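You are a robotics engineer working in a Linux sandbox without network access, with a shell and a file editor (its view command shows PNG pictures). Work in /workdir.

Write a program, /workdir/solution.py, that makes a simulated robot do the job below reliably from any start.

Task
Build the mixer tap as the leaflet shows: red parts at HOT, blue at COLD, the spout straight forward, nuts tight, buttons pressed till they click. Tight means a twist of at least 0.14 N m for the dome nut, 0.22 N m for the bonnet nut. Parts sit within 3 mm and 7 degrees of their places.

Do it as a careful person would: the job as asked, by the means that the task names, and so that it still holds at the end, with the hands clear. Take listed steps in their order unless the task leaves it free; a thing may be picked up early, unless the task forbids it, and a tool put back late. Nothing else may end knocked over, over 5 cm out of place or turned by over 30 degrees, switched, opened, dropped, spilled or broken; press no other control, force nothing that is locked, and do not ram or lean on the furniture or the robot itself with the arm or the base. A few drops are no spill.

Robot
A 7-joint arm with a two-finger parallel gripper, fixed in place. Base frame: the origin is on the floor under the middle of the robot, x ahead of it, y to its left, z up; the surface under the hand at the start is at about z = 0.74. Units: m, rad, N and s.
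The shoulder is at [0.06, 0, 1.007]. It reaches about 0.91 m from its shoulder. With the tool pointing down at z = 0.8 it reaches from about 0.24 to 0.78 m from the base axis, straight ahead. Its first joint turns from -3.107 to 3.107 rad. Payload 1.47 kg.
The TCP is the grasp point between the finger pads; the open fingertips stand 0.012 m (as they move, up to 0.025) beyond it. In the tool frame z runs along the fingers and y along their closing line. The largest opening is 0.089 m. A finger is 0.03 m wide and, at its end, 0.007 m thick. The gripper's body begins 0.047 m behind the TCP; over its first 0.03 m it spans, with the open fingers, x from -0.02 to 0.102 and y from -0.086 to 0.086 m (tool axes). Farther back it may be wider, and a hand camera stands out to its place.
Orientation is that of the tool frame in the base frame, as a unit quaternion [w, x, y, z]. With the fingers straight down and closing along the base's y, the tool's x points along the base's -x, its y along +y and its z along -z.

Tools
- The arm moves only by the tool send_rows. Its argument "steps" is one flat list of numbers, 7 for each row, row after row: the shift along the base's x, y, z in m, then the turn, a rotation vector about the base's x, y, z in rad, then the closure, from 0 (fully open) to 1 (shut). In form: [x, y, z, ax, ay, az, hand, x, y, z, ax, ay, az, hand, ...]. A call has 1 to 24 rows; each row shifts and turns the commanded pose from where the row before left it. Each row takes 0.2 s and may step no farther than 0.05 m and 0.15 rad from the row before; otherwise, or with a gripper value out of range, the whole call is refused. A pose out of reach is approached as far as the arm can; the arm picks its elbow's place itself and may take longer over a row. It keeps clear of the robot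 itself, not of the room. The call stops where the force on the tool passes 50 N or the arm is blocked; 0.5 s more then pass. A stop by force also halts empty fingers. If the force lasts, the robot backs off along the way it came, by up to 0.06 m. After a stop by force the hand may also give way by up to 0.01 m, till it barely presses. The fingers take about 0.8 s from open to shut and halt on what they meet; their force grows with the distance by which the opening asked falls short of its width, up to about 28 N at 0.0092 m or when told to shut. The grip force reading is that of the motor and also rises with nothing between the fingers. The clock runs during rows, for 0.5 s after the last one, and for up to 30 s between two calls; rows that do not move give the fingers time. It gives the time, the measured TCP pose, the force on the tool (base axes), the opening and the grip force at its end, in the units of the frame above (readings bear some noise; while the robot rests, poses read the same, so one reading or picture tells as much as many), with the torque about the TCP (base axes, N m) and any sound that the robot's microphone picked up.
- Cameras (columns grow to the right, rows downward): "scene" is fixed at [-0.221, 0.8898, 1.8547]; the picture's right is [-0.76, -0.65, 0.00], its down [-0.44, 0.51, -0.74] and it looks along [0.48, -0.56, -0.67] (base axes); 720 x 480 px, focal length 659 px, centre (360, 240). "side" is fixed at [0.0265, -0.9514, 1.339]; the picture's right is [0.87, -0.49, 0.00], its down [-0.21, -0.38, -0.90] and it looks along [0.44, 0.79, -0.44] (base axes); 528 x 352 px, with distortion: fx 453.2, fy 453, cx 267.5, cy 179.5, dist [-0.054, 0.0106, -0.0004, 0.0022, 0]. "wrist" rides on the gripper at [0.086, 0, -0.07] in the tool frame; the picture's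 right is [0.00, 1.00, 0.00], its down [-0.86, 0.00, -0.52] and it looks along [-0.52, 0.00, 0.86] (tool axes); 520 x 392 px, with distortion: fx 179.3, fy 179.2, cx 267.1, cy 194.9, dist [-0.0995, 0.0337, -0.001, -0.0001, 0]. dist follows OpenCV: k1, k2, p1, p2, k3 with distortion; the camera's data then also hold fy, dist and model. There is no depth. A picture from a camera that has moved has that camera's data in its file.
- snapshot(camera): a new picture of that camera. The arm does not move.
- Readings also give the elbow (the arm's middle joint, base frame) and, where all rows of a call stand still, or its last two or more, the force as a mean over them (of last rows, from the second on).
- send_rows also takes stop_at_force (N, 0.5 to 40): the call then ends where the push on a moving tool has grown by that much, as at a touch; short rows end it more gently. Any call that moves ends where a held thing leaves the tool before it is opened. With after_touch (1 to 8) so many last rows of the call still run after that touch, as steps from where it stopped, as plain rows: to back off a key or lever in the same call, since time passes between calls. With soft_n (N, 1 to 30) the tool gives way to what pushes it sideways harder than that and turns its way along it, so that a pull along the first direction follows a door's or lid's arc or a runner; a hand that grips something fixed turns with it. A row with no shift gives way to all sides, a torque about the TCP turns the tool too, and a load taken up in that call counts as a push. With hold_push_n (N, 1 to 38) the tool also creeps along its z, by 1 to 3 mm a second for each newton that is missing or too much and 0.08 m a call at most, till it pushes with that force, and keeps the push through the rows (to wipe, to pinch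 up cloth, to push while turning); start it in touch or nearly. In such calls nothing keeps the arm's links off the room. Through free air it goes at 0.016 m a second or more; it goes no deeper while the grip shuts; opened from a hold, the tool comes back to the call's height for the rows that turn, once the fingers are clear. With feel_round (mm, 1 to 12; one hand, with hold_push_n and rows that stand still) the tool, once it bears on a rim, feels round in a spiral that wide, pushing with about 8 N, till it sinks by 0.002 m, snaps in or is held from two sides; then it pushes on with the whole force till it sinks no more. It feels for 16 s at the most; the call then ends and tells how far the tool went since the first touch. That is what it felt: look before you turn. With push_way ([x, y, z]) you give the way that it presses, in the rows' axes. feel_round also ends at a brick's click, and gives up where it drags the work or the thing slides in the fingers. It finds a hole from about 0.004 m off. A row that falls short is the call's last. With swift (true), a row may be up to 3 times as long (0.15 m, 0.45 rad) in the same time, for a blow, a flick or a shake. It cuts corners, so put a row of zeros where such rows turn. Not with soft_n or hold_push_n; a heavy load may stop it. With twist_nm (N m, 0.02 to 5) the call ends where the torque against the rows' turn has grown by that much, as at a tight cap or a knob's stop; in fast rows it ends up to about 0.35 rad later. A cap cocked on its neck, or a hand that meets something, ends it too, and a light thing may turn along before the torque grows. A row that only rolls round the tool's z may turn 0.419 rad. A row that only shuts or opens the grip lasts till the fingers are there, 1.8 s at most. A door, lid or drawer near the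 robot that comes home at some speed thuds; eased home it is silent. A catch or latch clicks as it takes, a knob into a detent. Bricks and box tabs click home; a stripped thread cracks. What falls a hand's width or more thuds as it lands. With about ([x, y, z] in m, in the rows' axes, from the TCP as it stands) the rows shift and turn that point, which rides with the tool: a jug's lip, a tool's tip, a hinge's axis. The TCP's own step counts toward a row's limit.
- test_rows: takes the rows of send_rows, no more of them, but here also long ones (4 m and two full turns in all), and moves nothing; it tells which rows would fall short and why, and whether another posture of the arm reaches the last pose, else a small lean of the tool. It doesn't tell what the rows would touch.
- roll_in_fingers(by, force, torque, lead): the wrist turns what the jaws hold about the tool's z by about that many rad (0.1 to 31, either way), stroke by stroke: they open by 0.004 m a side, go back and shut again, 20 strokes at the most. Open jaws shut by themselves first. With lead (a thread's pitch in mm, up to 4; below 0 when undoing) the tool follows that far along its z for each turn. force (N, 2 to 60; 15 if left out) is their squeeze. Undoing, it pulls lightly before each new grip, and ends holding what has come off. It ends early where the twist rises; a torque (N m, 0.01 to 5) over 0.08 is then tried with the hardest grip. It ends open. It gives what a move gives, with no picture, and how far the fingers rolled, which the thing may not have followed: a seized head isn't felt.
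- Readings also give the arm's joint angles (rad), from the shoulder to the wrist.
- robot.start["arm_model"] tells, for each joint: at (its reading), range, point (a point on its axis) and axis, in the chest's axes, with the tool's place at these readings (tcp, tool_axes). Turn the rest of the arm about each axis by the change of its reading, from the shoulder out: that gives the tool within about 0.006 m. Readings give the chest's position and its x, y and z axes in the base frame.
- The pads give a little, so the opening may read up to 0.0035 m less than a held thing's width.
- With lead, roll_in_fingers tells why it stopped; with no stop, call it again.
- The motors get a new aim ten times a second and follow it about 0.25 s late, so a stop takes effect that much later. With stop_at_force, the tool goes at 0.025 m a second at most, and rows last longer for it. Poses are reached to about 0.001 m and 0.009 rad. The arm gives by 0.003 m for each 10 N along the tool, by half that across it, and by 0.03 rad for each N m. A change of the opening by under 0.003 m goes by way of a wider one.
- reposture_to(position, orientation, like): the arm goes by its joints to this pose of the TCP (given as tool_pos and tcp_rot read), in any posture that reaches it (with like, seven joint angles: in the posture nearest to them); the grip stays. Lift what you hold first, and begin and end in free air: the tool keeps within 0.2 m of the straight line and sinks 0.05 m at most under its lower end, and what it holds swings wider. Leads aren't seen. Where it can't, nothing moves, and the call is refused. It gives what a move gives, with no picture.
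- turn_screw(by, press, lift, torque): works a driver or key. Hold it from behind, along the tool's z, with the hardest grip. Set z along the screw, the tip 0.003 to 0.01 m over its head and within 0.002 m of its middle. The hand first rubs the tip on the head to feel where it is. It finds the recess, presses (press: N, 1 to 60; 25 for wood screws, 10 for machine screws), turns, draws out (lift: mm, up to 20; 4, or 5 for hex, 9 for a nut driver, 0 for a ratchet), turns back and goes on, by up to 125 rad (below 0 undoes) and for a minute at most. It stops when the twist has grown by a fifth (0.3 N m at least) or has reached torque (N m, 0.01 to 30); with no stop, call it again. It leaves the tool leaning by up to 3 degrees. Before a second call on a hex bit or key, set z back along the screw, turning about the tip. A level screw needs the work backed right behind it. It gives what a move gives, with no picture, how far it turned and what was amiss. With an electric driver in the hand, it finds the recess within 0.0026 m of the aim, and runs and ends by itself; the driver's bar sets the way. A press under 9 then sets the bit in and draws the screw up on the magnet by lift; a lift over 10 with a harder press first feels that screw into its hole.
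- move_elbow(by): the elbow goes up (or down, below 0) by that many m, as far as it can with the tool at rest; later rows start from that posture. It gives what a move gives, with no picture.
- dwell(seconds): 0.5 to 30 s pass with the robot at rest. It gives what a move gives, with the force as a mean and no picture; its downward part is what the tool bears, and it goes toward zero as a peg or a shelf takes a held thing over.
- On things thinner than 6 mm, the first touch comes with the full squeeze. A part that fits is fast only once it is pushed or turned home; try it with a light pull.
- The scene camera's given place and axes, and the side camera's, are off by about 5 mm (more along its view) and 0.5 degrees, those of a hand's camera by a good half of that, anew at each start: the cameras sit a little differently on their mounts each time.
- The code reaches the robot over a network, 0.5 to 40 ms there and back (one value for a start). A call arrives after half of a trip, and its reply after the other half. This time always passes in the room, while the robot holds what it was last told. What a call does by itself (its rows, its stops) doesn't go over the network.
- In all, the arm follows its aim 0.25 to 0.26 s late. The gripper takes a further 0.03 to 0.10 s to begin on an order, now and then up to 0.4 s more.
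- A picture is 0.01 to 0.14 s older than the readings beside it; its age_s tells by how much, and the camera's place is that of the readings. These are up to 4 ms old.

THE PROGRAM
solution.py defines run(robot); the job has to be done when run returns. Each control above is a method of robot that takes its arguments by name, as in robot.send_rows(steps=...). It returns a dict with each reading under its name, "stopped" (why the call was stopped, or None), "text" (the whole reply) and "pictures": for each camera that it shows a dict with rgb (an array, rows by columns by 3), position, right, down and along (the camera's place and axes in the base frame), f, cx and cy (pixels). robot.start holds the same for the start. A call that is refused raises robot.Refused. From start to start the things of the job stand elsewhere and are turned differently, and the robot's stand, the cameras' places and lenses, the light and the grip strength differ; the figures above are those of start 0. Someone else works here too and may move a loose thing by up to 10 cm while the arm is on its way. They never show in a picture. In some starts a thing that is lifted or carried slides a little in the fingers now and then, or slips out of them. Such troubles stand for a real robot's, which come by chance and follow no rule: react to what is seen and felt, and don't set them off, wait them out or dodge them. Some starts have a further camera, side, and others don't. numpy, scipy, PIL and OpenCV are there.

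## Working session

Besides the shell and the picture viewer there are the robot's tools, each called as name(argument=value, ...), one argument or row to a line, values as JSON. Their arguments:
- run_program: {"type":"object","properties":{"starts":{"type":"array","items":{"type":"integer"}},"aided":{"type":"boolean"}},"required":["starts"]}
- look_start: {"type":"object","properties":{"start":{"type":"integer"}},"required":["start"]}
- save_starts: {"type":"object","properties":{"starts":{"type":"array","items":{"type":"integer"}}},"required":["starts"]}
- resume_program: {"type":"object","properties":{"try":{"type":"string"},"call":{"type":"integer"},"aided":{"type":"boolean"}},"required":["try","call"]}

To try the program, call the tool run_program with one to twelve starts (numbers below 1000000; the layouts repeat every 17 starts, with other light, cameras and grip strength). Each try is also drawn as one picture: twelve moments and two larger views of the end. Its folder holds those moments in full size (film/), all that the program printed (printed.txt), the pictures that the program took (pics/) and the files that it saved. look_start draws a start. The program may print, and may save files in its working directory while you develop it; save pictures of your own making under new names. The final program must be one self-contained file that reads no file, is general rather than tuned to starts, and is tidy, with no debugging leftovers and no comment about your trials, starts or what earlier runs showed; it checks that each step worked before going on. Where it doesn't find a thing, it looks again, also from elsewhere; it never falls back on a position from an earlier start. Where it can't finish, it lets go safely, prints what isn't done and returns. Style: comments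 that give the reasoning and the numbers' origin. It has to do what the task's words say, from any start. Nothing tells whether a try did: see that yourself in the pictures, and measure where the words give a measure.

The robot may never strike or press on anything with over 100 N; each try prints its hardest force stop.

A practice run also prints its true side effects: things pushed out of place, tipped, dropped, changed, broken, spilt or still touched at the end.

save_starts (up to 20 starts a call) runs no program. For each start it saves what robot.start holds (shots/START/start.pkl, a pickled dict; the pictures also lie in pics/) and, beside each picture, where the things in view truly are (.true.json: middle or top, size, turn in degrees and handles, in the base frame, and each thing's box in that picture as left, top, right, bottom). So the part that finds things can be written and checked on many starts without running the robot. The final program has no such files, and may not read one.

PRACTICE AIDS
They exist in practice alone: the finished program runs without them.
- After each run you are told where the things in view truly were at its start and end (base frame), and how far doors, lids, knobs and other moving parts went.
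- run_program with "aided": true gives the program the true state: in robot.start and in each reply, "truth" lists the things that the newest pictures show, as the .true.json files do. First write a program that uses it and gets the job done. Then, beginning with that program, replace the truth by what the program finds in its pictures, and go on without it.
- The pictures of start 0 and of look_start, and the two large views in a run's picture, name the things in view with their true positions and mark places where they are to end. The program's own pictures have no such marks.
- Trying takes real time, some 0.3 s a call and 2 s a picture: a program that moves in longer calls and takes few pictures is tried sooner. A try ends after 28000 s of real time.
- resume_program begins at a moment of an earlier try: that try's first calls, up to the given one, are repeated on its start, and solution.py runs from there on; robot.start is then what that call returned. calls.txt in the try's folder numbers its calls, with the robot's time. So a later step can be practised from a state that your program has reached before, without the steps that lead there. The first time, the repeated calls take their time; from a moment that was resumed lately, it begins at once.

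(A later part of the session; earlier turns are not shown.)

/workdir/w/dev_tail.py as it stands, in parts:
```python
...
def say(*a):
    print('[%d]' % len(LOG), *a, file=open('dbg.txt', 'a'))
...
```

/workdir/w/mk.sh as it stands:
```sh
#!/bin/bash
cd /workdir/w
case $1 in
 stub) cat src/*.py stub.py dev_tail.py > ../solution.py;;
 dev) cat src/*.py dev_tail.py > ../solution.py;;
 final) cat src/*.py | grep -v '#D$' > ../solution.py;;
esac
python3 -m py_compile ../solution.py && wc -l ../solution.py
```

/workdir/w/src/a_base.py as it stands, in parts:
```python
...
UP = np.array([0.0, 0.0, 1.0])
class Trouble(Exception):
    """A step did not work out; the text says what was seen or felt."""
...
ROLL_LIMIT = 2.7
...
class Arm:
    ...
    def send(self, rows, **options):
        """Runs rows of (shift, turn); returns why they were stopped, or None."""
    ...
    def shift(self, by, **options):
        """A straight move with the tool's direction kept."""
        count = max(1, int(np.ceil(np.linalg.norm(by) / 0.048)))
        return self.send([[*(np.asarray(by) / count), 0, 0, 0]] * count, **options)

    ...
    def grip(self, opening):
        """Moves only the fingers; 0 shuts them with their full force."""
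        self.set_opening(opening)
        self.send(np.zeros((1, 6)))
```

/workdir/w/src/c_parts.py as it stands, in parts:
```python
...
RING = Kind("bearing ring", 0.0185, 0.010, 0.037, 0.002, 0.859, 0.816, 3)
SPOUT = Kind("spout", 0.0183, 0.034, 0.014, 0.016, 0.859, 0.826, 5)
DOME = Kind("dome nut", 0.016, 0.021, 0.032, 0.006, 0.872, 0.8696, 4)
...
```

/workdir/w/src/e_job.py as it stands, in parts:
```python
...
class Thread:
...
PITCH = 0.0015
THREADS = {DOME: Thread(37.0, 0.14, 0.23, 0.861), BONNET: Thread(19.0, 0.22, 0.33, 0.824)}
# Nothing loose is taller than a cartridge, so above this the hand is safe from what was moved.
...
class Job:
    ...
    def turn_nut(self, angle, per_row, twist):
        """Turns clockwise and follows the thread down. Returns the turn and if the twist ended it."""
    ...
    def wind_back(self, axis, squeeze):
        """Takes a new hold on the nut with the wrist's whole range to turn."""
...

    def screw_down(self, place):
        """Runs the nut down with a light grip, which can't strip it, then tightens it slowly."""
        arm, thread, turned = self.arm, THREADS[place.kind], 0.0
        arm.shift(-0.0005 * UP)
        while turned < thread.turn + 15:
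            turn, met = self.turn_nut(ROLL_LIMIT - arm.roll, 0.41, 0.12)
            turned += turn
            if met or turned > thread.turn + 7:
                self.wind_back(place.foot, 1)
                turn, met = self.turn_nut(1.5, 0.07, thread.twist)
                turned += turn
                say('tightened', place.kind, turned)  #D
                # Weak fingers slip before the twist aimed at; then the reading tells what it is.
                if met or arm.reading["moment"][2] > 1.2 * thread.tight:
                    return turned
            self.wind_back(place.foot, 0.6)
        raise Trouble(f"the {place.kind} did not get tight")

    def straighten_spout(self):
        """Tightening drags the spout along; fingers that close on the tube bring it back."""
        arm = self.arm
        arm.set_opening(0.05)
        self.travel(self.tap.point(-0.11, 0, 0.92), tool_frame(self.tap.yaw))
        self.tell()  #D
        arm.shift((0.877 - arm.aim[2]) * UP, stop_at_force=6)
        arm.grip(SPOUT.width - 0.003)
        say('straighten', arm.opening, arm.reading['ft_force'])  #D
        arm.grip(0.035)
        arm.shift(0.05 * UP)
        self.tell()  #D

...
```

```bash
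cd /workdir; grep -v "  true" runs/015_start13/dbg.txt | cut -c1-190 | sed 's/the torque grew by the amount asked; the commanded pose is now the measured one/TQ/; s/stopped in row/st/' | head -90; grep -h -B3 -A3 straighten runs/015_start*/dbg.txt | cut -c1-150
```

```text
[8] tap Tap(middle=array([ 0.5498, -0.0207,  0.    ]), yaw=-4.3632676207943974e-05) [ 3.1484  2.4556 -4.5421 -0.9358 -3.156   3.9894] 0.8800834202294057
[26] leaf [ 0.1476 -0.0125  0.873 ] -4.9975000318044245 [0.42, 0.193, 0.265]
[26] survey 13 ['red cartridge', 'blue cartridge', 'red button', 'blue button']
[26] == move bell cover [-0.123  0.05   0.74 ]
[31] grip bell cover 0.0479 21.6
[33] inhand bell cover [ 0.3  0.2 -0.3] tilt 0 open 0.0479
[36] == move bell cover [ 0.086 -0.087  0.74 ]
[41] grip bell cover 0.048 21.7
[45] inhand bell cover [-0.5  0.3  0.5] tilt 0 open 0.048
[48] == fit bearing ring 0
[53] grip bearing ring 0.0363 21.4
[55] inhand bearing ring [ 0.2  0.1 -0.2] tilt 0 open 0.0363
[58] lower bearing ring (0, 0) 3 above rest 41.8 err [-0.8 -0.1] [0.0, 0.1, 0.0] []
[61] lower bearing ring (0, 0) 3 above rest -0.2 err [0.1 1.2] [-0.9, -0.8, 0.7] []
[62] released []
[64] == fit spout 0
[64] == move spout [ 0.006 -0.379  0.74 ]
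[69] grip spout 0.016 22.1
[71] TROUBLE the fingers did not find the spout []
[89] leaf [ 0.1476 -0.0125  0.873 ] -4.9975000318044245 [0.42, 0.193, 0.265]
[89] survey 12 ['red cartridge', 'blue cartridge', 'red button', 'blue button']
[89] == fit spout 0
[89] == move spout [ 0.005 -0.381  0.74 ]
[94] grip spout 0.0158 21.9
[96] inhand spout [0.4 0.4 0.2] tilt 0 open 0.0158
[104] grip spout 0.0162 21.8
[106] TROUBLE the fingers did not find the spout []
[125] leaf [ 0.1476 -0.0125  0.873 ] -4.9975000318044245 [0.42, 0.193, 0.265]
[125] survey 12 ['red cartridge', 'blue cartridge', 'red button', 'blue button']
[125] == fit spout 0
[131] grip spout 0.0159 21.9
[134] inhand spout [ 0.1  0.3 -0.1] tilt 0 open 0.0159
[137] lower spout (0, 0) 5 above rest -0.8 err [1.  1.1] [-0.3, 0.7, -1.0] []
[138] released []
[140] == fit dome nut 0
[145] grip dome nut 0.0311 21.6
[148] inhand dome nut [-0.   0.3  0.4] tilt 0 open 0.0311
[151] lower dome nut (0, 0) 4 above rest 0.5 err [0.  0.8] [3.4, 0.1, -0.8] []
[153] turn 5.36 of 5.36 None [-0.08, -0.15, 0.04] [4.1, 1.8, 0.2] 22.1 0.9012 []
[158] turn 5.40 of 5.40 None [0.08, -0.19, 0.03] [6.5, 2.0, -0.4] 9.1 0.8986 []
[163] turn 5.40 of 5.40 None [0.01, -0.17, 0.07] [7.1, 4.5, -0.2] 8.7 0.8975 []
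[168] turn 5.40 of 5.40 None [0.0, -0.08, 0.08] [3.5, 2.1, -0.7] 8.8 0.896 []
[173] turn 5.40 of 5.40 None [0.03, -0.09, 0.02] [4.7, 2.5, 0.9] 8.5 0.8947 []
[178] turn 5.40 of 5.40 None [0.11, -0.08, 0.02] [4.9, 1.4, 0.2] 8.8 0.8937 []
[183] turn 5.40 of 5.40 None [0.02, -0.17, 0.02] [5.7, 0.9, -0.1] 8.8 0.892 []
[188] turn 0.75 of 5.40 st 4: TQ [-0.01, -0.06, 0.07] [-0.2, -1.1, -0.3] 9.1 0.891 []
[193] turn 0.26 of 1.50 st 5: TQ [0.0, 0.04, -0.14] [0.3, 0.7, 0.7] 22.1 0.8911 []
[193] tightened dome nut 38.7676986308414
[194] released []
[200] straighten 0.0159 [-0.1, 0.4, 0.4]
[203] == fit red cartridge 0.076
[208] grip red cartridge 0.0085 21.9
[210] inhand red cartridge [ 0.6 -0.6  0.3] tilt 0 open 0.0085
[213] lower red cartridge (0, 0) 5 above rest 0.1 err [0.3 1.9] [-0.5, -2.4, 0.4] []
[214] released []
[216] == fit blue cartridge -0.076
[221] grip blue cartridge 0.0087 22.2
[223] inhand blue cartridge [ 0.5  0.1 -0.2] tilt 0 open 0.0087
[226] lower blue cartridge (0, 0) 5 above rest 0.1 err [-0.5 -0.4] [2.6, 0.7, 0.9] []
[227] released []
[229] == fit bonnet nut 0.076
[234] grip bonnet nut 0.0393 21.5
[237] inhand bonnet nut [0.8 0.5 0.4] tilt 0 open 0.0393
[240] lower bonnet nut (0, 0) 5 above rest -0.2 err [-0.5  0.7] [1.6, 2.2, 0.4] []
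[242] turn 5.38 of 5.38 None [-0.06, 0.03, 0.02] [-1.0, 4.8, 4.8] 20.0 0.8592 []
[247] turn 5.40 of 5.40 None [0.05, 0.07, -0.02] [-3.7, 2.5, -0.8] 12.0 0.8553 []
[252] turn 5.40 of 5.40 None [0.01, -0.03, 0.04] [-0.3, 2.7, 1.8] 12.5 0.8547 []
[257] turn 3.14 of 5.40 st 10: TQ [0.02, -0.02, -0.01] [2.9, 2.3, 0.2] 10.8 0.854 []
[262] turn 0.35 of 1.50 st 6: TQ [-0.02, 0.03, -0.15] [1.9, 0.6, 0.6] 22.3 0.8551 []
[262] tightened bonnet nut 19.669836161092753
[263] released []
[265] == fit bonnet nut -0.076
[271] grip bonnet nut 0.0391 21.7
[274] inhand bonnet nut [-0.5  0.   0.2] tilt 0 open 0.0391
[277] lower bonnet nut (0, 0) 5 above rest 0.4 err [0.4 0.7] [-3.1, -0.9, 0.8] []
[279] turn 5.34 of 5.34 None [0.0, 0.04, 0.02] [-2.3, 1.5, 5.5] 21.8 0.8618 []
[284] turn 5.40 of 5.40 None [-0.04, 0.01, 0.04] [-1.1, 2.9, 0.3] 13.3 0.8587 []
[289] turn 5.40 of 5.40 None [-0.05, 0.02, 0.03] [-1.2, 3.8, 1.8] 10.9 0.8575 []
[294] turn 3.10 of 5.40 st 10: TQ [0.0, -0.09, -0.16] [2.9, 0.4, -0.1] 11.7 0.8562 []
[299] turn 0.01 of 1.50 st 2: TQ [0.05, -0.12, 0.03] [2.0, 0.5, 0.3] 22.2 0.8566 []
[299] tightened bonnet nut 19.24811930274694
[300] released []
[302] == fit bell cover 0.076
[307] grip bell cover 0.0485 21.8
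[309] inhand bell cover [-0.4 -0.1 -0.2] tilt 0 open 0.0485
[312] lower bell cover (0, 0) 5 above rest -0.2 err [-0.4 -0.4] [-0.1, -0.3, 1.3] []
[313] released []
[315] == fit bell cover -0.076
[320] grip bell cover 0.0486 22.1
[322] inhand bell cover [0.5 0.2 0.3] tilt 0 open 0.0486
[171]    true bearin [0. 0.] 0.816 yaw 8.1 tilt 1
[171]    true swing  [-71.   5.] 0.822 yaw -93.9 tilt 2
[171]    true dome n [0. 0.] 0.861 yaw 111.1 tilt 0
[173] straighten 0.0159 [-1.9, -0.7, -0.3]
[176]    true bearin [0. 0.] 0.816 yaw 8.1 tilt 1
[176]    true swing  [-71.   0.] 0.822 yaw -89.9 tilt 2
[176]    true dome n [0. 0.] 0.861 yaw 111.1 tilt 0
--
[198]    true bearin [0. 1.] 0.816 yaw 20.0 tilt 1
[198]    true swing  [-71.   4.] 0.822 yaw -93.0 tilt 2
[198]    true dome n [0. 1.] 0.861 yaw 2.0 tilt 0
[200] straighten 0.0159 [-0.1, 0.4, 0.4]
[203]    true bearin [0. 1.] 0.816 yaw 20.0 tilt 1
[203]    true swing  [-71.  -0.] 0.822 yaw -90.0 tilt 2
[203]    true dome n [0. 1.] 0.861 yaw 2.0 tilt 0
--
[147]    true bearin [0. 0.] 0.816 yaw 6.7 tilt 1
[147]    true swing  [-71.   2.] 0.822 yaw -91.3 tilt 2
[147]    true dome n [0. 0.] 0.861 yaw -10.3 tilt 0
[149] straighten 0.0159 [-1.2, -1.1, -0.3]
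[152]    true bearin [0. 0.] 0.816 yaw 6.7 tilt 0
[152]    true swing  [-71.   1.] 0.822 yaw -90.3 tilt 2
[152]    true dome n [0. 0.] 0.861 yaw -10.3 tilt 0
```

```bash
cd /workdir/w; python3 - <<'EOF'
s=open('src/c_parts.py').read()
s=s.replace('0.0183, 0.034, 0.014, 0.016,','0.0183, 0.034, 0.016, 0.016,')
open('src/c_parts.py','w').write(s)
s=open('src/e_job.py').read()
a=s.index("    def screw_down"); b=s.index("    def straighten_spout")
s=s[:a]+'''    def tighten(self, thread):
        """Turns on slowly with the full grip. Returns the turn and whether the nut is tight."""
        arm, before = self.arm, self.arm.roll
        if not self.turn_nut(1.5, 0.1, 0.6 * thread.twist)[1]:
            return arm.roll - before, False
        # A stop tells only by how much the twist grew, so the last bit is read step by step.
        twists = []
        while len(twists) < 16 and min(twists[-2:], default=0) < thread.twist:
            arm.send([[0, 0, 0, 0, 0, -0.05 if not twists or twists[-1] < thread.twist else -0.01]])
            twists.append(arm.reading["moment"][2])
        say('twists', twists, arm.reading['ft_force'], arm.reading['moment'], arm.sounds[-1:])  #D
        # Weak fingers slip before the twist aimed at; what they then hold must still be enough.
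        return arm.roll - before, np.mean(twists[-3:]) > 1.2 * thread.tight

    def screw_down(self, place):
        """Runs the nut down with a light grip, which can't strip it, then tightens it."""
        arm, thread, turned = self.arm, THREADS[place.kind], 0.0
        arm.shift(-0.0005 * UP)
        while turned < thread.turn + 15:
            turn, met = self.turn_nut(ROLL_LIMIT - arm.roll, 0.41, 0.12)
            turned += turn
            if met or turned > thread.turn + 7:
                self.wind_back(place.foot, 1)
                turn, tight = self.tighten(thread)
                turned += turn
                say('tightened', place.kind, turned, tight)  #D
                if tight:
                    return turned
            self.wind_back(place.foot, 0.6)
        raise Trouble(f"the {place.kind} did not get tight")

'''+s[b:]
s=s.replace("Thread(37.0, 0.14, 0.23, 0.861)","Thread(37.0, 0.14, 0.25, 0.861)")
open('src/e_job.py','w').write(s)
EOF
bash mk.sh stub
```

```text
1136 ../solution.py
```

run_program(
  starts=[18,20,21,22,23,24,25,26,27,28,29,32],
  aided=true,
)

```text
start 18: the program ran to its end; ended at 626 s after 461 calls; force stops 0; side effects: none; picture: runs/016_start18/film.png
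truly, at the start (base frame, m): bearing ring middle [0.614, 0.327, 0.745], turned 22.0 degrees; swing spout middle [0.858, 0.248, 0.763], turned -72.0 degrees; valve cartridge middle [0.31, 0.523, 0.777], turned 36.0 degrees; bell cover middle [0.172, 0.349, 0.755], turned 83.0 degrees; three-wing handle middle [0.375, 0.312, 0.75], turned 129.0 degrees; valve cartridge middle [0.296, 0.345, 0.777], turned 120.0 degrees; bell cover middle [0.557, 0.145, 0.755], turned 6.0 degrees; three-wing handle middle [0.564, 0.447, 0.75], turned -176.0 degrees; dome nut middle [0.493, 0.189, 0.75], turned 113.0 degrees; bonnet nut middle [0.256, 0.383, 0.753], turned -52.0 degrees; index button middle [0.149, 0.447, 0.746], turned 158.0 degrees; bonnet nut middle [0.435, 0.209, 0.753], turned 136.0 degrees; index button middle [0.338, 0.709, 0.746], turned -106.0 degrees
truly, at the end (base frame, m): bearing ring middle [0.473, 0.375, 0.821], turned -42.0 degrees; swing spout middle [0.341, 0.343, 0.754], turned 122.0 degrees; valve cartridge middle [0.419, 0.428, 0.845], turned 21.0 degrees; bell cover middle [0.42, 0.43, 0.839], turned 98.0 degrees; three-wing handle middle [0.523, 0.319, 0.864], turned -165.0 degrees; valve cartridge middle [0.528, 0.321, 0.845], turned 95.0 degrees; bell cover middle [0.527, 0.32, 0.839], turned -10.0 degrees; three-wing handle middle [0.415, 0.427, 0.864], turned -165.0 degrees; dome nut middle [0.474, 0.375, 0.871], turned -59.0 degrees; bonnet nut middle [0.42, 0.429, 0.837], turned 61.0 degrees; index button middle [0.419, 0.428, 0.881], turned -158.0 degrees; bonnet nut middle [0.528, 0.321, 0.837], turned -64.0 degrees; index button middle [0.528, 0.321, 0.881], turned -150.0 degrees; tap leaflet middle [0.66, 0.585, 0.873], turned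 -44.0 degrees; cartridge block middle [0.286, 0.626, 0.751], turned -45.0 degrees
Trouble: a finger met something at the bonnet nut; looking again.
Trouble: a finger met something at the bonnet nut; looking again.
Trouble: a finger met something at the bonnet nut; looking again.
Trouble: a finger met something at the bonnet nut; looking again.
Trouble: a finger met something at the bonnet nut; looking again.
The tap is built.

start 20: the program ran to its end; ended at 33 s after 25 calls; force stops 0; side effects: none; picture: runs/016_start20/film.png
truly, at the start (base frame, m): bearing ring middle [0.37, -0.19, 0.745], turned 114.0 degrees; swing spout middle [0.517, -0.325, 0.763], turned 64.0 degrees; valve cartridge middle [0.805, 0.368, 0.777], turned -59.0 degrees; bell cover middle [0.496, 0.289, 0.755], turned 178.0 degrees; three-wing handle middle [0.431, -0.029, 0.75], turned -100.0 degrees; valve cartridge middle [0.354, 0.256, 0.777], turned 94.0 degrees; bell cover middle [0.679, -0.225, 0.755], turned -53.0 degrees; three-wing handle middle [0.66, -0.037, 0.75], turned 110.0 degrees; dome nut middle [0.315, 0.082, 0.75], turned 31.0 degrees; bonnet nut middle [0.415, 0.313, 0.753], turned -105.0 degrees; index button middle [0.472, 0.364, 0.746], turned -162.0 degrees; bonnet nut middle [0.489, -0.122, 0.753], turned -125.0 degrees; index button middle [0.489, 0.46, 0.746], turned -133.0 degrees
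truly, at the end (base frame, m): bearing ring middle [0.37, -0.19, 0.745], turned 114.0 degrees; swing spout middle [0.517, -0.325, 0.763], turned 64.0 degrees; valve cartridge middle [0.805, 0.368, 0.777], turned -59.0 degrees; bell cover middle [0.496, 0.289, 0.755], turned 178.0 degrees; three-wing handle middle [0.431, -0.029, 0.75], turned -100.0 degrees; valve cartridge middle [0.354, 0.256, 0.777], turned 94.0 degrees; bell cover middle [0.679, -0.225, 0.755], turned -53.0 degrees; three-wing handle middle [0.66, -0.037, 0.75], turned 110.0 degrees; dome nut middle [0.315, 0.082, 0.75], turned 31.0 degrees; bonnet nut middle [0.415, 0.313, 0.753], turned -105.0 degrees; index button middle [0.472, 0.364, 0.746], turned -162.0 degrees; bonnet nut middle [0.489, -0.122, 0.753], turned -125.0 degrees; index button middle [0.489, 0.46, 0.746], turned -133.0 degrees; cartridge block middle [0.595, 0.39, 0.751], turned -90.0 degrees; tap leaflet middle [0.819, 0.105, 0.873], turned -87.0 degrees
Not done: a free move was stopped: out of reach.

start 21: the program ran to its end; ended at 547 s after 379 calls; force stops 0; side effects: none; picture: runs/016_start21/film.png
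truly, at the start (base frame, m): bearing ring middle [0.652, -0.192, 0.745], turned -119.0 degrees; swing spout middle [0.557, -0.596, 0.763], turned -50.0 degrees; valve cartridge middle [0.373, -0.034, 0.777], turned -134.0 degrees; bell cover middle [0.361, -0.332, 0.755], turned 179.0 degrees; three-wing handle middle [0.448, -0.325, 0.75], turned -137.0 degrees; valve cartridge middle [0.651, -0.138, 0.777], turned 19.0 degrees; bell cover middle [0.359, -0.694, 0.755], turned 83.0 degrees; three-wing handle middle [0.409, -0.583, 0.75], turned 106.0 degrees; dome nut middle [0.359, -0.467, 0.75], turned 103.0 degrees; bonnet nut middle [0.39, -0.159, 0.753], turned -107.0 degrees; index button middle [0.463, 0.11, 0.746], turned -25.0 degrees; bonnet nut middle [0.478, -0.471, 0.753], turned 49.0 degrees; index button middle [0.637, 0.149, 0.746], turned -72.0 degrees
truly, at the end (base frame, m): bearing ring middle [0.55, -0.321, 0.821], turned 102.0 degrees; swing spout middle [0.479, -0.321, 0.848], turned -90.0 degrees; valve cartridge middle [0.549, -0.244, 0.845], turned -155.0 degrees; bell cover middle [0.55, -0.245, 0.839], turned -166.0 degrees; three-wing handle middle [0.554, -0.241, 0.864], turned 31.0 degrees; valve cartridge middle [0.55, -0.397, 0.845], turned -11.0 degrees; bell cover middle [0.551, -0.397, 0.839], turned 113.0 degrees; three-wing handle middle [0.545, -0.393, 0.864], turned 150.0 degrees; dome nut middle [0.55, -0.32, 0.871], turned -76.0 degrees; bonnet nut middle [0.55, -0.244, 0.837], turned 141.0 degrees; index button middle [0.549, -0.244, 0.881], turned -25.0 degrees; bonnet nut middle [0.55, -0.396, 0.837], turned 130.0 degrees; index button middle [0.55, -0.397, 0.881], turned -121.0 degrees; tap leaflet middle [0.797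, -0.313, 0.873], turned -92.0 degrees; cartridge block middle [0.595, -0.01, 0.751], turned -90.0 degrees
Trouble: a free move was stopped: out of reach; looking again.
The tap is built.

start 22: the program ran to its end; ended at 309 s after 251 calls; force stops 0; side effects: none; picture: runs/016_start22/film.png
truly, at the start (base frame, m): bearing ring middle [0.314, 0.348, 0.745], turned 114.0 degrees; swing spout middle [0.512, 0.097, 0.763], turned -33.0 degrees; valve cartridge middle [0.304, 0.726, 0.777], turned -60.0 degrees; bell cover middle [0.276, 0.277, 0.755], turned -164.0 degrees; three-wing handle middle [0.343, 0.163, 0.75], turned -1.0 degrees; valve cartridge middle [0.159, 0.516, 0.777], turned -137.0 degrees; bell cover middle [0.588, 0.26, 0.755], turned -75.0 degrees; three-wing handle middle [0.782, 0.179, 0.75], turned -106.0 degrees; dome nut middle [0.397, 0.287, 0.75], turned 157.0 degrees; bonnet nut middle [0.258, 0.454, 0.753], turned 143.0 degrees; index button middle [0.244, 0.585, 0.746], turned -129.0 degrees; bonnet nut middle [0.481, 0.199, 0.753], turned -86.0 degrees; index button middle [0.155, 0.695, 0.746], turned 139.0 degrees; cartridge block middle [0.251, 0.661, 0.751], turned -45.0 degrees
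truly, at the end (base frame, m): bearing ring middle [0.438, 0.41, 0.821], turned 167.0 degrees; swing spout middle [0.387, 0.361, 0.848], turned -46.0 degrees; valve cartridge middle [0.304, 0.726, 0.777], turned -60.0 degrees; bell cover middle [0.276, 0.277, 0.755], turned -164.0 degrees; three-wing handle middle [0.343, 0.163, 0.75], turned -1.0 degrees; valve cartridge middle [0.159, 0.516, 0.777], turned -137.0 degrees; bell cover middle [0.588, 0.26, 0.755], turned -75.0 degrees; three-wing handle middle [0.782, 0.179, 0.75], turned -106.0 degrees; dome nut middle [0.438, 0.41, 0.871], turned -5.0 degrees; bonnet nut middle [0.258, 0.454, 0.753], turned 143.0 degrees; index button middle [0.244, 0.585, 0.746], turned -129.0 degrees; bonnet nut middle [0.481, 0.199, 0.753], turned -86.0 degrees; index button middle [0.155, 0.695, 0.746], turned 139.0 degrees; cartridge block middle [0.251, 0.661, 0.751], turned -45.0 degrees; tap leaflet middle [0.614, 0.603, 0.873], turned -39.0 degrees
Trouble: not seen red cartridge; looking again.
Trouble: not seen red cartridge; looking again.
Trouble: not seen red cartridge; looking again.
Trouble: not seen red cartridge; looking again.
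Trouble: not seen red cartridge; looking again.
Trouble: not seen red cartridge; looking again.
Not done: the red cartridge could not be fitted.

start 23: the program ran to its end; ended at 488 s after 381 calls; force stops 0; side effects: none; picture: runs/016_start23/film.png
truly, at the start (base frame, m): bearing ring middle [0.405, -0.241, 0.745], turned 116.0 degrees; swing spout middle [0.192, -0.634, 0.763], turned -122.0 degrees; valve cartridge middle [0.618, -0.39, 0.777], turned 167.0 degrees; bell cover middle [0.545, -0.12, 0.755], turned -49.0 degrees; three-wing handle middle [0.499, -0.5, 0.75], turned 121.0 degrees; valve cartridge middle [0.677, 0.036, 0.777], turned 56.0 degrees; bell cover middle [0.575, -0.433, 0.755], turned -43.0 degrees; three-wing handle middle [0.444, -0.712, 0.75], turned -88.0 degrees; dome nut middle [0.299, -0.224, 0.75], turned 138.0 degrees; bonnet nut middle [0.512, -0.218, 0.753], turned -144.0 degrees; index button middle [0.741, -0.268, 0.746], turned -137.0 degrees; bonnet nut middle [0.298, -0.466, 0.753], turned -46.0 degrees; index button middle [0.854, -0.194, 0.746], turned -76.0 degrees
truly, at the end (base frame, m): bearing ring middle [0.48, -0.367, 0.821], turned -170.0 degrees; swing spout middle [0.43, -0.318, 0.848], turned -135.0 degrees; valve cartridge middle [0.534, -0.315, 0.845], turned 141.0 degrees; bell cover middle [0.427, -0.422, 0.839], turned -128.0 degrees; three-wing handle middle [0.53, -0.318, 0.864], turned -133.0 degrees; valve cartridge middle [0.427, -0.421, 0.845], turned 11.0 degrees; bell cover middle [0.535, -0.314, 0.839], turned -58.0 degrees; three-wing handle middle [0.444, -0.712, 0.75], turned -88.0 degrees; dome nut middle [0.481, -0.368, 0.871], turned -58.0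 degrees; bonnet nut middle [0.535, -0.314, 0.837], turned -7.0 degrees; index button middle [0.741, -0.268, 0.746], turned -137.0 degrees; bonnet nut middle [0.427, -0.422, 0.837], turned 101.0 degrees; index button middle [0.854, -0.194, 0.746], turned -76.0 degrees; cartridge block middle [0.732, -0.18, 0.751], turned -135.0 degrees; tap leaflet middle [0.674, -0.546, 0.873], turned -132.0 degrees
Trouble: the hand has no room at the handle; looking again.
Trouble: the hand has no room at the handle; looking again.
Trouble: the hand has no room at the handle; looking again.
Trouble: the hand has no room at the handle; looking again.
Trouble: the hand has no room at the handle; looking again.
Trouble: the hand has no room at the handle; looking again.
Not done: the handle could not be fitted.

start 24: the program ran to its end; ended at 35 s after 25 calls; force stops 0; side effects: none; picture: runs/016_start24/film.png
truly, at the start (base frame, m): bearing ring middle [0.364, 0.248, 0.745], turned 170.0 degrees; swing spout middle [0.478, -0.269, 0.763], turned 115.0 degrees; valve cartridge middle [0.429, 0.293, 0.777], turned 47.0 degrees; bell cover middle [0.457, 0.443, 0.755], turned 15.0 degrees; three-wing handle middle [0.537, -0.151, 0.75], turned 89.0 degrees; valve cartridge middle [0.657, 0.103, 0.777], turned -125.0 degrees; bell cover middle [0.681, -0.206, 0.755], turned 157.0 degrees; three-wing handle middle [0.598, -0.069, 0.75], turned -14.0 degrees; dome nut middle [0.403, 0.105, 0.75], turned 58.0 degrees; bonnet nut middle [0.375, 0.175, 0.753], turned 73.0 degrees; index button middle [0.525, 0.47, 0.746], turned -16.0 degrees; bonnet nut middle [0.448, -0.027, 0.753], turned 155.0 degrees; index button middle [0.53, 0.525, 0.746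], turned 152.0 degrees
truly, at the end (base frame, m): bearing ring middle [0.364, 0.248, 0.745], turned 170.0 degrees; swing spout middle [0.478, -0.269, 0.763], turned 115.0 degrees; valve cartridge middle [0.429, 0.293, 0.777], turned 47.0 degrees; bell cover middle [0.457, 0.443, 0.755], turned 15.0 degrees; three-wing handle middle [0.537, -0.151, 0.75], turned 89.0 degrees; valve cartridge middle [0.657, 0.103, 0.777], turned -125.0 degrees; bell cover middle [0.681, -0.206, 0.755], turned 157.0 degrees; three-wing handle middle [0.598, -0.069, 0.75], turned -14.0 degrees; dome nut middle [0.403, 0.105, 0.75], turned 58.0 degrees; bonnet nut middle [0.375, 0.175, 0.753], turned 73.0 degrees; index button middle [0.525, 0.47, 0.746], turned -16.0 degrees; bonnet nut middle [0.448, -0.027, 0.753], turned 155.0 degrees; index button middle [0.53, 0.525, 0.746], turned 152.0 degrees; cartridge block middle [0.595, 0.44, 0.751], turned -90.0 degrees; tap leaflet middle [0.819, 0.14, 0.873], turned -90.0 degrees
Not done: a free move was stopped: out of reach.

start 25: the program ran to its end; ended at 468 s after 335 calls; force stops 0; side effects: none; picture: runs/016_start25/film.png
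truly, at the start (base frame, m): bearing ring middle [0.434, -0.073, 0.745], turned 158.0 degrees; swing spout middle [0.428, -0.332, 0.763], turned 163.0 degrees; valve cartridge middle [0.297, 0.406, 0.777], turned 159.0 degrees; bell cover middle [0.383, 0.145, 0.755], turned -158.0 degrees; three-wing handle middle [0.441, -0.162, 0.75], turned 16.0 degrees; valve cartridge middle [0.639, 0.033, 0.777], turned 172.0 degrees; bell cover middle [0.66, -0.196, 0.755], turned 35.0 degrees; three-wing handle middle [0.541, -0.243, 0.75], turned -162.0 degrees; dome nut middle [0.368, -0.017, 0.75], turned 133.0 degrees; bonnet nut middle [0.459, 0.071, 0.753], turned -2.0 degrees; index button middle [0.536, 0.358, 0.746], turned -56.0 degrees; bonnet nut middle [0.514, -0.158, 0.753], turned -117.0 degrees; index button middle [0.654, 0.477, 0.746], turned 110.0 degrees; cartridge block middle [0.595, 0.34, 0.751], turned -90.0 degrees
truly, at the end (base frame, m): bearing ring middle [0.55, 0.029, 0.821], turned 177.0 degrees; swing spout middle [0.479, 0.029, 0.848], turned -90.0 degrees; valve cartridge middle [0.55, 0.105, 0.845], turned 110.0 degrees; bell cover middle [0.549, 0.106, 0.839], turned -138.0 degrees; three-wing handle middle [0.554, 0.109, 0.864], turned 31.0 degrees; valve cartridge middle [0.55, -0.046, 0.845], turned 162.0 degrees; bell cover middle [0.551, -0.046, 0.839], turned 14.0 degrees; three-wing handle middle [0.55, -0.052, 0.864], turned -90.0 degrees; dome nut middle [0.55, 0.03, 0.871], turned 45.0 degrees; bonnet nut middle [0.55, 0.106, 0.837], turned 128.0 degrees; index button middle [0.55, 0.105, 0.881], turned -45.0 degrees; bonnet nut middle [0.55, -0.046, 0.837], turned 96.0 degrees; index button middle [0.55, -0.046, 0.881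], turned 116.0 degrees; tap leaflet middle [0.811, 0.089, 0.873], turned -86.0 degrees; cartridge block middle [0.595, 0.34, 0.751], turned -90.0 degrees
The tap is built.

start 26: the program ran to its end; ended at 773 s after 609 calls; force stops 0; side effects: none; picture: runs/016_start26/film.png
truly, at the start (base frame, m): bearing ring middle [0.698, 0.073, 0.745], turned 43.0 degrees; swing spout middle [0.712, -0.258, 0.763], turned 172.0 degrees; valve cartridge middle [0.458, 0.073, 0.777], turned 68.0 degrees; bell cover middle [0.383, 0.186, 0.755], turned 128.0 degrees; three-wing handle middle [0.525, 0.006, 0.75], turned 102.0 degrees; valve cartridge middle [0.504, 0.107, 0.777], turned 174.0 degrees; bell cover middle [0.501, -0.225, 0.755], turned -177.0 degrees; three-wing handle middle [0.682, -0.105, 0.75], turned -94.0 degrees; dome nut middle [0.456, -0.071, 0.75], turned 45.0 degrees; bonnet nut middle [0.556, 0.305, 0.753], turned 124.0 degrees; index button middle [0.569, 0.37, 0.746], turned -50.0 degrees; bonnet nut middle [0.368, -0.129, 0.753], turned -67.0 degrees; index button middle [0.474, 0.371, 0.746], turned -93.0 degrees
truly, at the end (base frame, m): bearing ring middle [0.6, 0.08, 0.821], turned 102.0 degrees; swing spout middle [0.529, 0.08, 0.848], turned -90.0 degrees; valve cartridge middle [0.6, 0.156, 0.845], turned 65.0 degrees; bell cover middle [0.599, 0.157, 0.839], turned 138.0 degrees; three-wing handle middle [0.595, 0.159, 0.864], turned 150.0 degrees; valve cartridge middle [0.6, 0.004, 0.845], turned 143.0 degrees; bell cover middle [0.601, 0.004, 0.839], turned -107.0 degrees; three-wing handle middle [0.601, -0.001, 0.864], turned -89.0 degrees; dome nut middle [0.6, 0.08, 0.871], turned -155.0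 degrees; bonnet nut middle [0.6, 0.156, 0.837], turned -108.0 degrees; index button middle [0.6, 0.156, 0.881], turned -50.0 degrees; bonnet nut middle [0.6, 0.004, 0.837], turned 86.0 degrees; index button middle [0.6, 0.004, 0.881], turned -133.0 degrees; tap leaflet middle [0.869, 0.035, 0.873], turned -91.0 degrees; cartridge block middle [0.645, 0.39, 0.751], turned -90.0 degrees
Trouble: the hand has no room at the handle; looking again.
Trouble: the hand has no room at the handle; looking again.
Trouble: the hand has no room at the handle; looking again.
Trouble: the hand has no room at the handle; looking again.
Trouble: the hand has no room at the handle; looking again.
Trouble: the hand has no room at the handle; looking again.
Trouble: the hand has no room at the handle; looking again.
Trouble: the hand has no room at the handle; looking again.
Trouble: the hand has no room at the handle; looking again.
Trouble: the hand has no room at the handle; looking again.
Trouble: the hand has no room at the handle; looking again.
Trouble: the hand has no room at the handle; looking again.
Trouble: the hand has no room at the handle; looking again.
Trouble: the fingers did not find the handle; looking again.
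The tap is built.

start 27: the program ran to its end; ended at 665 s after 509 calls; force stops 0; side effects: none; picture: runs/016_start27/film.png
truly, at the start (base frame, m): bearing ring middle [0.206, 0.349, 0.745], turned 76.0 degrees; swing spout middle [0.731, 0.247, 0.763], turned -173.0 degrees; valve cartridge middle [0.359, 0.807, 0.777], turned 120.0 degrees; bell cover middle [0.04, 0.693, 0.755], turned 62.0 degrees; three-wing handle middle [0.538, 0.382, 0.75], turned -31.0 degrees; valve cartridge middle [0.177, 0.538, 0.777], turned 27.0 degrees; bell cover middle [0.378, 0.24, 0.755], turned 22.0 degrees; three-wing handle middle [0.506, 0.23, 0.75], turned -133.0 degrees; dome nut middle [0.25, 0.272, 0.75], turned -129.0 degrees; bonnet nut middle [0.191, 0.479, 0.753], turned -38.0 degrees; index button middle [0.205, 0.593, 0.746], turned 180.0 degrees; bonnet nut middle [0.416, 0.304, 0.753], turned -136.0 degrees; index button middle [0.122, 0.692, 0.746], turned 121.0 degrees; cartridge block middle [0.18, 0.732, 0.751], turned -45.0 degrees
truly, at the end (base frame, m): bearing ring middle [0.368, 0.481, 0.821], turned 140.0 degrees; swing spout middle [0.318, 0.43, 0.848], turned -45.0 degrees; valve cartridge middle [0.314, 0.534, 0.845], turned 111.0 degrees; bell cover middle [0.423, 0.427, 0.839], turned 58.0 degrees; three-wing handle middle [0.317, 0.531, 0.864], turned -44.0 degrees; valve cartridge middle [0.422, 0.427, 0.845], turned -7.0 degrees; bell cover middle [0.313, 0.534, 0.839], turned 69.0 degrees; three-wing handle middle [0.426, 0.423, 0.864], turned -45.0 degrees; dome nut middle [0.368, 0.481, 0.871], turned 26.0 degrees; bonnet nut middle [0.314, 0.535, 0.837], turned 84.0 degrees; index button middle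 [0.314, 0.534, 0.881], turned 166.0 degrees; bonnet nut middle [0.421, 0.427, 0.837], turned 36.0 degrees; index button middle [0.422, 0.427, 0.881], turned 87.0 degrees; tap leaflet middle [0.563, 0.618, 0.873], turned -41.0 degrees; cartridge block middle [0.18, 0.732, 0.751], turned -45.0 degrees
Trouble: the bonnet nut would not go on; looking again.
Trouble: a free move was stopped: stopped in row 8: the held thing left the tool; the commanded pose is now the measured one; looking again.
Trouble: the handle would not go on; looking again.
The tap is built.

start 28: the program ran to its end; ended at 511 s after 367 calls; force stops 0; side effects: none; picture: runs/016_start28/film.png
truly, at the start (base frame, m): bearing ring middle [0.641, 0.178, 0.745], turned -140.0 degrees; swing spout middle [0.706, -0.022, 0.763], turned 128.0 degrees; valve cartridge middle [0.583, 0.399, 0.777], turned 155.0 degrees; bell cover middle [0.216, 0.503, 0.755], turned -116.0 degrees; three-wing handle middle [0.662, 0.26, 0.75], turned -144.0 degrees; valve cartridge middle [0.172, 0.56, 0.777], turned -102.0 degrees; bell cover middle [0.576, 0.122, 0.755], turned -167.0 degrees; three-wing handle middle [0.759, 0.137, 0.75], turned 110.0 degrees; dome nut middle [0.493, 0.163, 0.75], turned -119.0 degrees; bonnet nut middle [0.375, 0.271, 0.753], turned 12.0 degrees; index button middle [0.327, 0.49, 0.746], turned -153.0 degrees; bonnet nut middle [0.434, 0.228, 0.753], turned 74.0 degrees; index button middle [0.431, 0.712, 0.746], turned -120.0 degrees
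truly, at the end (base frame, m): bearing ring middle [0.474, 0.375, 0.821], turned 153.0 degrees; swing spout middle [0.424, 0.325, 0.848], turned -45.0 degrees; valve cartridge middle [0.421, 0.428, 0.845], turned -150.0 degrees; bell cover middle [0.42, 0.427, 0.839], turned -102.0 degrees; three-wing handle middle [0.425, 0.425, 0.864], turned -45.0 degrees; valve cartridge middle [0.528, 0.32, 0.845], turned -153.0 degrees; bell cover middle [0.528, 0.32, 0.839], turned -172.0 degrees; three-wing handle middle [0.672, 0.082, 0.75], turned 148.0 degrees; dome nut middle [0.474, 0.375, 0.871], turned 60.0 degrees; bonnet nut middle [0.42, 0.429, 0.837], turned 148.0 degrees; index button middle [0.327, 0.49, 0.746], turned -153.0 degrees; bonnet nut middle [0.528, 0.321, 0.837], turned -88.0 degrees; index button middle [0.431, 0.712, 0.746], turned -120.0 degrees; tap leaflet middle [0.617, 0.559, 0.873], turned -46.0 degrees; cartridge block middle [0.286, 0.626, 0.751], turned -45.0 degrees
Trouble: a free move was stopped: stopped in row 8: the held thing left the tool; the commanded pose is now the measured one; looking again.
Trouble: no handle was found; looking again.
Trouble: no handle was found; looking again.
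Trouble: no handle was found; looking again.
Trouble: no handle was found; looking again.
Not done: a free move was stopped: out of reach.

start 29: the program ran to its end; ended at 492 s after 350 calls; force stops 0; side effects: none; picture: runs/016_start29/film.png
truly, at the start (base frame, m): bearing ring middle [0.13, 0.599, 0.745], turned 126.0 degrees; swing spout middle [0.574, 0.169, 0.763], turned -165.0 degrees; valve cartridge middle [0.259, 0.45, 0.777], turned -98.0 degrees; bell cover middle [-0.004, 0.622, 0.755], turned 85.0 degrees; three-wing handle middle [0.347, 0.204, 0.75], turned -72.0 degrees; valve cartridge middle [0.305, 0.461, 0.777], turned -51.0 degrees; bell cover middle [0.824, 0.131, 0.755], turned -91.0 degrees; three-wing handle middle [0.549, 0.438, 0.75], turned 2.0 degrees; dome nut middle [0.236, 0.262, 0.75], turned -137.0 degrees; bonnet nut middle [0.23, 0.377, 0.753], turned 26.0 degrees; index button middle [0.159, 0.651, 0.746], turned 66.0 degrees; bonnet nut middle [0.395, 0.303, 0.753], turned 91.0 degrees; index button middle [0.196, 0.56, 0.746], turned 154.0 degrees; tap leaflet middle [0.656, 0.553, 0.873], turned -44.0 degrees
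truly, at the end (base frame, m): bearing ring middle [0.439, 0.41, 0.821], turned 90.0 degrees; swing spout middle [0.389, 0.36, 0.848], turned -45.0 degrees; valve cartridge middle [0.385, 0.463, 0.845], turned -81.0 degrees; bell cover middle [0.384, 0.464, 0.839], turned 70.0 degrees; three-wing handle middle [0.388, 0.46, 0.864], turned -44.0 degrees; valve cartridge middle [0.493, 0.356, 0.845], turned -76.0 degrees; bell cover middle [0.493, 0.356, 0.839], turned -97.0 degrees; three-wing handle middle [0.496, 0.353, 0.864], turned -44.0 degrees; dome nut middle [0.438, 0.41, 0.871], turned 3.0 degrees; bonnet nut middle [0.385, 0.464, 0.837], turned 142.0 degrees; index button middle [0.385, 0.463, 0.881], turned 41.0 degrees; bonnet nut middle [0.492, 0.356, 0.837], turned -132.0 degrees; index button middle [0.493, 0.356, 0.881], turned -160.0 degrees; tap leaflet middle [0.656, 0.553, 0.873], turned -44.0 degrees; cartridge block middle [0.251, 0.661, 0.751], turned -45.0 degrees
Trouble: a free move was stopped: stopped in row 9: the held thing left the tool; the commanded pose is now the measured one; looking again.
The tap is built.

start 32: the program ran to its end; ended at 336 s after 261 calls; force stops 0; side effects: none; picture: runs/016_start32/film.png
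truly, at the start (base frame, m): bearing ring middle [0.24, 0.694, 0.745], turned -13.0 degrees; swing spout middle [0.755, 0.182, 0.763], turned -73.0 degrees; valve cartridge middle [0.203, 0.641, 0.777], turned 139.0 degrees; bell cover middle [0.165, 0.59, 0.755], turned 119.0 degrees; three-wing handle middle [0.601, 0.218, 0.75], turned -106.0 degrees; valve cartridge middle [0.289, 0.547, 0.777], turned -97.0 degrees; bell cover middle [0.52, 0.34, 0.755], turned -127.0 degrees; three-wing handle middle [0.656, 0.305, 0.75], turned -34.0 degrees; dome nut middle [0.354, 0.469, 0.75], turned -166.0 degrees; bonnet nut middle [0.263, 0.484, 0.753], turned -5.0 degrees; index button middle [0.142, 0.712, 0.746], turned 169.0 degrees; bonnet nut middle [0.437, 0.361, 0.753], turned 148.0 degrees; index button middle [0.078, 0.69, 0.746], turned -169.0 degrees
truly, at the end (base frame, m): bearing ring middle [0.439, 0.551, 0.821], turned -75.0 degrees; swing spout middle [0.389, 0.501, 0.848], turned -45.0 degrees; valve cartridge middle [0.175, 0.569, 0.751], turned 146.0 degrees; bell cover middle [0.12, 0.551, 0.755], turned 119.0 degrees; three-wing handle middle [0.601, 0.218, 0.75], turned -106.0 degrees; valve cartridge middle [0.289, 0.547, 0.777], turned -97.0 degrees; bell cover middle [0.52, 0.34, 0.755], turned -127.0 degrees; three-wing handle middle [0.656, 0.305, 0.75], turned -34.0 degrees; dome nut middle [0.438, 0.552, 0.871], turned -62.0 degrees; bonnet nut middle [0.263, 0.484, 0.753], turned -5.0 degrees; index button middle [0.142, 0.712, 0.746], turned 169.0 degrees; bonnet nut middle [0.437, 0.361, 0.753], turned 148.0 degrees; index button middle [0.078, 0.69, 0.746], turned -169.0 degrees; tap leaflet middle [0.589, 0.687, 0.873], turned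 -43.0 degrees
Trouble: a free move was stopped: stopped in row 11: the held thing left the tool; the commanded pose is now the measured one; looking again.
Trouble: no red cartridge was found; looking again.
Trouble: no red cartridge was found; looking again.
Trouble: no red cartridge was found; looking again.
Trouble: no red cartridge was found; looking again.
Trouble: no red cartridge was found; looking again.
Not done: a free move was stopped: out of reach.
```

```bash
cd /workdir; for r in $(ls -d runs/016*); do echo "### $r"; grep -E "TROUBLE|MOVED|TILTED|END|Error|NOTE|leaf" $r/dbg.txt | grep -v "heard: snap" | cut -c1-260 | awk '!s[$2$3$4$5$6$7]++' | head -12; done
```

```text
### runs/016_start18
[26] leaf [0.1788 0.0147 0.873 ] 0.8066078114448146 [0.42, 0.193, 0.265]
[82] TILTED {'name': 'swing spout', 'centre': [0.344, 0.332, 0.755], 'size': [0.037, 0.179, 0.047], 'yaw': 130.0, 'tilt': 90, 'foot_top_z': [0.731, 0.778]}
[172] MOVED bonnet nut [-0.005 -0.002  0.   ]
[175] TROUBLE a finger met something at the bonnet nut []
[177] TILTED {'name': 'swing spout', 'centre': [0.345, 0.335, 0.754], 'size': [0.037, 0.179, 0.047], 'yaw': 129.0, 'tilt': 90, 'foot_top_z': [0.731, 0.778]}
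[200] TILTED {'name': 'swing spout', 'centre': [0.342, 0.339, 0.754], 'size': [0.037, 0.179, 0.047], 'yaw': 128.0, 'tilt': 90, 'foot_top_z': [0.731, 0.778]}
[246] TILTED {'name': 'swing spout', 'centre': [0.34, 0.341, 0.754], 'size': [0.037, 0.179, 0.047], 'yaw': 124.0, 'tilt': 90, 'foot_top_z': [0.731, 0.778]}
[269] TILTED {'name': 'swing spout', 'centre': [0.339, 0.342, 0.754], 'size': [0.037, 0.179, 0.047], 'yaw': 124.0, 'tilt': 90, 'foot_top_z': [0.731, 0.778]}
[324] TILTED {'name': 'swing spout', 'centre': [0.341, 0.343, 0.754], 'size': [0.037, 0.179, 0.047], 'yaw': 122.0, 'tilt': 90, 'foot_top_z': [0.731, 0.778]}
[461] END time 626.4 wall 901.8653750419617
### runs/016_start20
[25]   NOTE ['travel', 'follow', 'send'] ['time: 32.6', 'opening: 0.089', 'out of reach, approached as far as the arm can: row 4 (row 4: joint 1 at its end (1 is at the shoulder); short by 0.026 m and 0.035 rad)']
[25] END time 32.6 wall 57.40912175178528
### runs/016_start21
[26] leaf [0.146  0.0105 0.873 ] -2.131078621827292 [0.42, 0.193, 0.265]
[79] MOVED spout [-0.0062 -0.002   0.    ]
[173]   NOTE ['travel', 'follow', 'send'] ['time: 254.9', 'opening: 0.0085', 'out of reach, approached as far as the arm can: row 12 (row 12: joint 1 at its end (1 is at the shoulder); short by 0.037 m and 0.052 rad)']
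[173] TROUBLE a free move was stopped: out of reach []
[379] END time 546.5 wall 773.9256582260132
### runs/016_start22
[26] leaf [0.16   0.0019 0.873 ] 6.01088146487274 [0.42, 0.193, 0.265]
[133] TROUBLE not seen red cartridge []
[251] END time 309.4 wall 463.3830018043518
### runs/016_start23
[26] leaf [0.1616 0.0054 0.873 ] 2.9983620497982275 [0.42, 0.193, 0.265]
[273] TROUBLE the hand has no room at the handle []
[381] END time 487.6 wall 709.9759457111359
### runs/016_start24
[25]   NOTE ['travel', 'follow', 'send'] ['time: 34.7', 'opening: 0.0887', 'out of reach, approached as far as the arm can: row 3 (row 3: joint 1 at its end (1 is at the shoulder); short by 0.04 m and 0.052 rad)']
[25] END time 34.7 wall 54.06570553779602
### runs/016_start25
[26] leaf [0.1602 0.052  0.873 ] 3.9579799561524447 [0.42, 0.193, 0.265]
[335] END time 467.7 wall 725.6510734558105
### runs/016_start26
[26] leaf [ 0.1678 -0.0437  0.873 ] -0.9853117283598116 [0.42, 0.193, 0.265]
[26] TROUBLE the hand has no room at the handle []
[278] TROUBLE the fingers did not find the handle []
[361] TILTED {'name': 'swing spout', 'centre': [0.526, 0.079, 0.852], 'size': [0.037, 0.179, 0.047], 'yaw': -89.0, 'tilt': 23, 'foot_top_z': [0.796, 0.908]}
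[559] MOVED handle [0.0049 0.0014 0.    ]
[609] END time 772.8 wall 1110.685182094574
### runs/016_start27
[26] leaf [ 0.1344 -0.0486  0.873 ] 3.687232960175257 [0.42, 0.193, 0.265]
[214] TROUBLE the bonnet nut would not go on []
[281]   NOTE ['travel', 'follow', 'send'] ['time: 379.4', 'opening: 0.0', 'stopped in row 8: the held thing left the tool; the commanded pose is now the measured one']
[281] TROUBLE a free move was stopped: stopped in row 8: the held thing left the tool; the commanded pose is now the measured one []
[411] TROUBLE the handle would not go on []
[509] END time 665.2 wall 1024.1771340370178
### runs/016_start28
[26] leaf [0.1301 0.0315 0.873 ] -0.8609090719742453 [0.42, 0.193, 0.265]
[280]   NOTE ['travel', 'follow', 'send'] ['time: 426.0', 'opening: 0.0001', 'stopped in row 8: the held thing left the tool; the commanded pose is now the measured one']
[280] TROUBLE a free move was stopped: stopped in row 8: the held thing left the tool; the commanded pose is now the measured one []
[282] TILTED {'name': 'three-wing handle', 'centre': [0.672, 0.082, 0.75], 'size': [0.043, 0.049, 0.02], 'yaw': 148.0, 'tilt': 180, 'foot_top_z': [0.74, 0.76]}
[298] TROUBLE no handle was found []
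[367]   NOTE ['travel', 'follow', 'send'] ['time: 511.0', 'opening: 0.0889', 'out of reach, approached as far as the arm can: row 3 (row 3: joint 1 at its end (1 is at the shoulder); short by 0.006 m and 0.017 rad)']
[367] END time 511.0 wall 762.0353717803955
### runs/016_start29
[26] leaf [ 0.1539 -0.0549  0.873 ] 0.833542124623455 [0.42, 0.193, 0.265]
[79]   NOTE ['travel', 'follow', 'send'] ['time: 109.8', 'opening: 0.0', 'heard: thud', 'stopped in row 9: the held thing left the tool; the commanded pose is now the measured one']
[79] TROUBLE a free move was stopped: stopped in row 9: the held thing left the tool; the commanded pose is now the measured one ['heard: thud']
[350] END time 492.3 wall 754.6591777801514
### runs/016_start32
[26] leaf [ 0.1013 -0.0144  0.873 ] 1.7195725408669882 [0.42, 0.193, 0.265]
[160]   NOTE ['travel', 'follow', 'send'] ['time: 240.6', 'opening: 0.0', 'heard: thud', 'stopped in row 11: the held thing left the tool; the commanded pose is now the measured one']
[160] TROUBLE a free move was stopped: stopped in row 11: the held thing left the tool; the commanded pose is now the measured one ['heard: thud']
[162] TILTED {'name': 'valve cartridge', 'centre': [0.175, 0.569, 0.751], 'size': [0.022, 0.022, 0.074], 'yaw': 146.0, 'tilt': 90, 'foot_top_z': [0.736, 0.766]}
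[178] TROUBLE no red cartridge was found ['heard: thud']
[261]   NOTE ['travel', 'follow', 'send'] ['time: 336.1', 'opening: 0.089', 'out of reach, approached as far as the arm can: row 3 (row 3: joint 1 at its end (1 is at the shoulder); short by 0.04 m and 0.07 rad)']
[261] END time 336.1 wall 469.2413172721863
```

```bash
cd /workdir; for r in $(ls -d runs/016*); do echo "### $r"; python3 - $r <<'EOF'
import sys,re,numpy as np
L=open(sys.argv[1]+'/dbg.txt').read().split('\n')
n=0
for i,l in enumerate(L):
    m=re.search(r'inhand (.*) \[(.*)\] tilt (\d+)',l)
    if m:
        n+=1; e=np.array(m[2].split(),float)
        if (abs(e).max()>1.6 and 'handle' not in l) or abs(e[2])>1.6 or np.hypot(*e[:2])>6.8 or (int(m[3])>2):
            print(l); print('     ',[re.sub(r'.*\) \d+.?\d* above rest','',x).split(' err')[0] for x in L[i+1:i+25] if 'lower '+m[1] in x and 'NOTE' not in x][:16])
print(n,'carries')
EOF
done; grep -h "twists" runs/016_start2[135]*/dbg.txt | cut -c1-200
```

```text
### runs/016_start18
16 carries
### runs/016_start20
0 carries
### runs/016_start21
18 carries
### runs/016_start22
4 carries
### runs/016_start23
[61] inhand dome nut [-0.3  0.5  1.8] tilt 1 open 0.0304
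      [' 2.2', ' 2.1', ' 2.6', ' 4.2', ' 2.0']
[160] inhand bonnet nut [0.3 0.6 2.2] tilt 0 open 0.038
      [' 2.4', ' 2.4', ' 2.4', ' -0.2']
10 carries
### runs/016_start24
0 carries
### runs/016_start25
15 carries
### runs/016_start26
[436] inhand red cartridge [ 0.4 -0.4 17.4] tilt 0 open 0.008
      [' 17.6', ' 17.5', ' 17.4']
16 carries
### runs/016_start27
[217] inhand bonnet nut [-2.2 -0.2  6.5] tilt 2 open 0.0382
      [' 0.1']
[369] inhand handle [9.5 4.6 0.3] tilt 0 open 0.0424
      [' 28.1', ' 28.0', ' 28.1', ' 28.4', ' 28.1', ' 28.1', ' 28.0', ' 27.1', ' 28.1', ' 26.9', ' 27.9', ' 27.8', ' 27.9', ' 26.1', ' -0.1']
[414] inhand handle [8.8 4.8 0.7] tilt 1 open 0.0424
      [' -0.1', ' 26.9', ' 27.9', ' 29.0', ' 27.1', ' 28.7', ' 27.6', ' 30.9', ' 2.6', ' 1.6']
[455] inhand handle [-4.4  4.2  3.2] tilt 5 open 0.0431
      [' 26.9', ' 27.9', ' 29.0', ' 27.1', ' 28.7', ' 27.6', ' 30.9', ' 2.6', ' 1.6']
18 carries
### runs/016_start28
11 carries
### runs/016_start29
[43] inhand bonnet nut [0.3 0.2 4.1] tilt 0 open 0.0379
      []
16 carries
### runs/016_start32
6 carries
[144] twists [0.26] [0.2, -0.9, -1.0] [0.04, 0.01, 0.26] []
[249] twists [0.57] [-1.2, -0.2, 0.5] [-0.03, -0.03, 0.57] []
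[285] twists [0.52] [0.8, -1.0, 0.4] [-0.08, 0.33, 0.52] []
[116] twists [0.21, 0.26, 0.25] [-0.6, 0.5, 0.5] [-0.04, -0.04, 0.25] []
[188] twists [0.52] [0.2, -0.7, 0.2] [0.01, 0.02, 0.52] []
[226] twists [0.48] [-0.1, 0.2, -0.5] [-0.01, 0.02, 0.48] []
[129] twists [0.24, 0.28, 0.21, 0.37, 0.41] [-0.8, 0.5, -0.4] [0.04, 0.03, 0.41] []
[199] twists [0.4] [0.0, -0.7, 0.4] [-0.01, 0.01, 0.4] []
[237] twists [0.41] [0.0, -2.9, 0.1] [0.0, 0.03, 0.41] []
```

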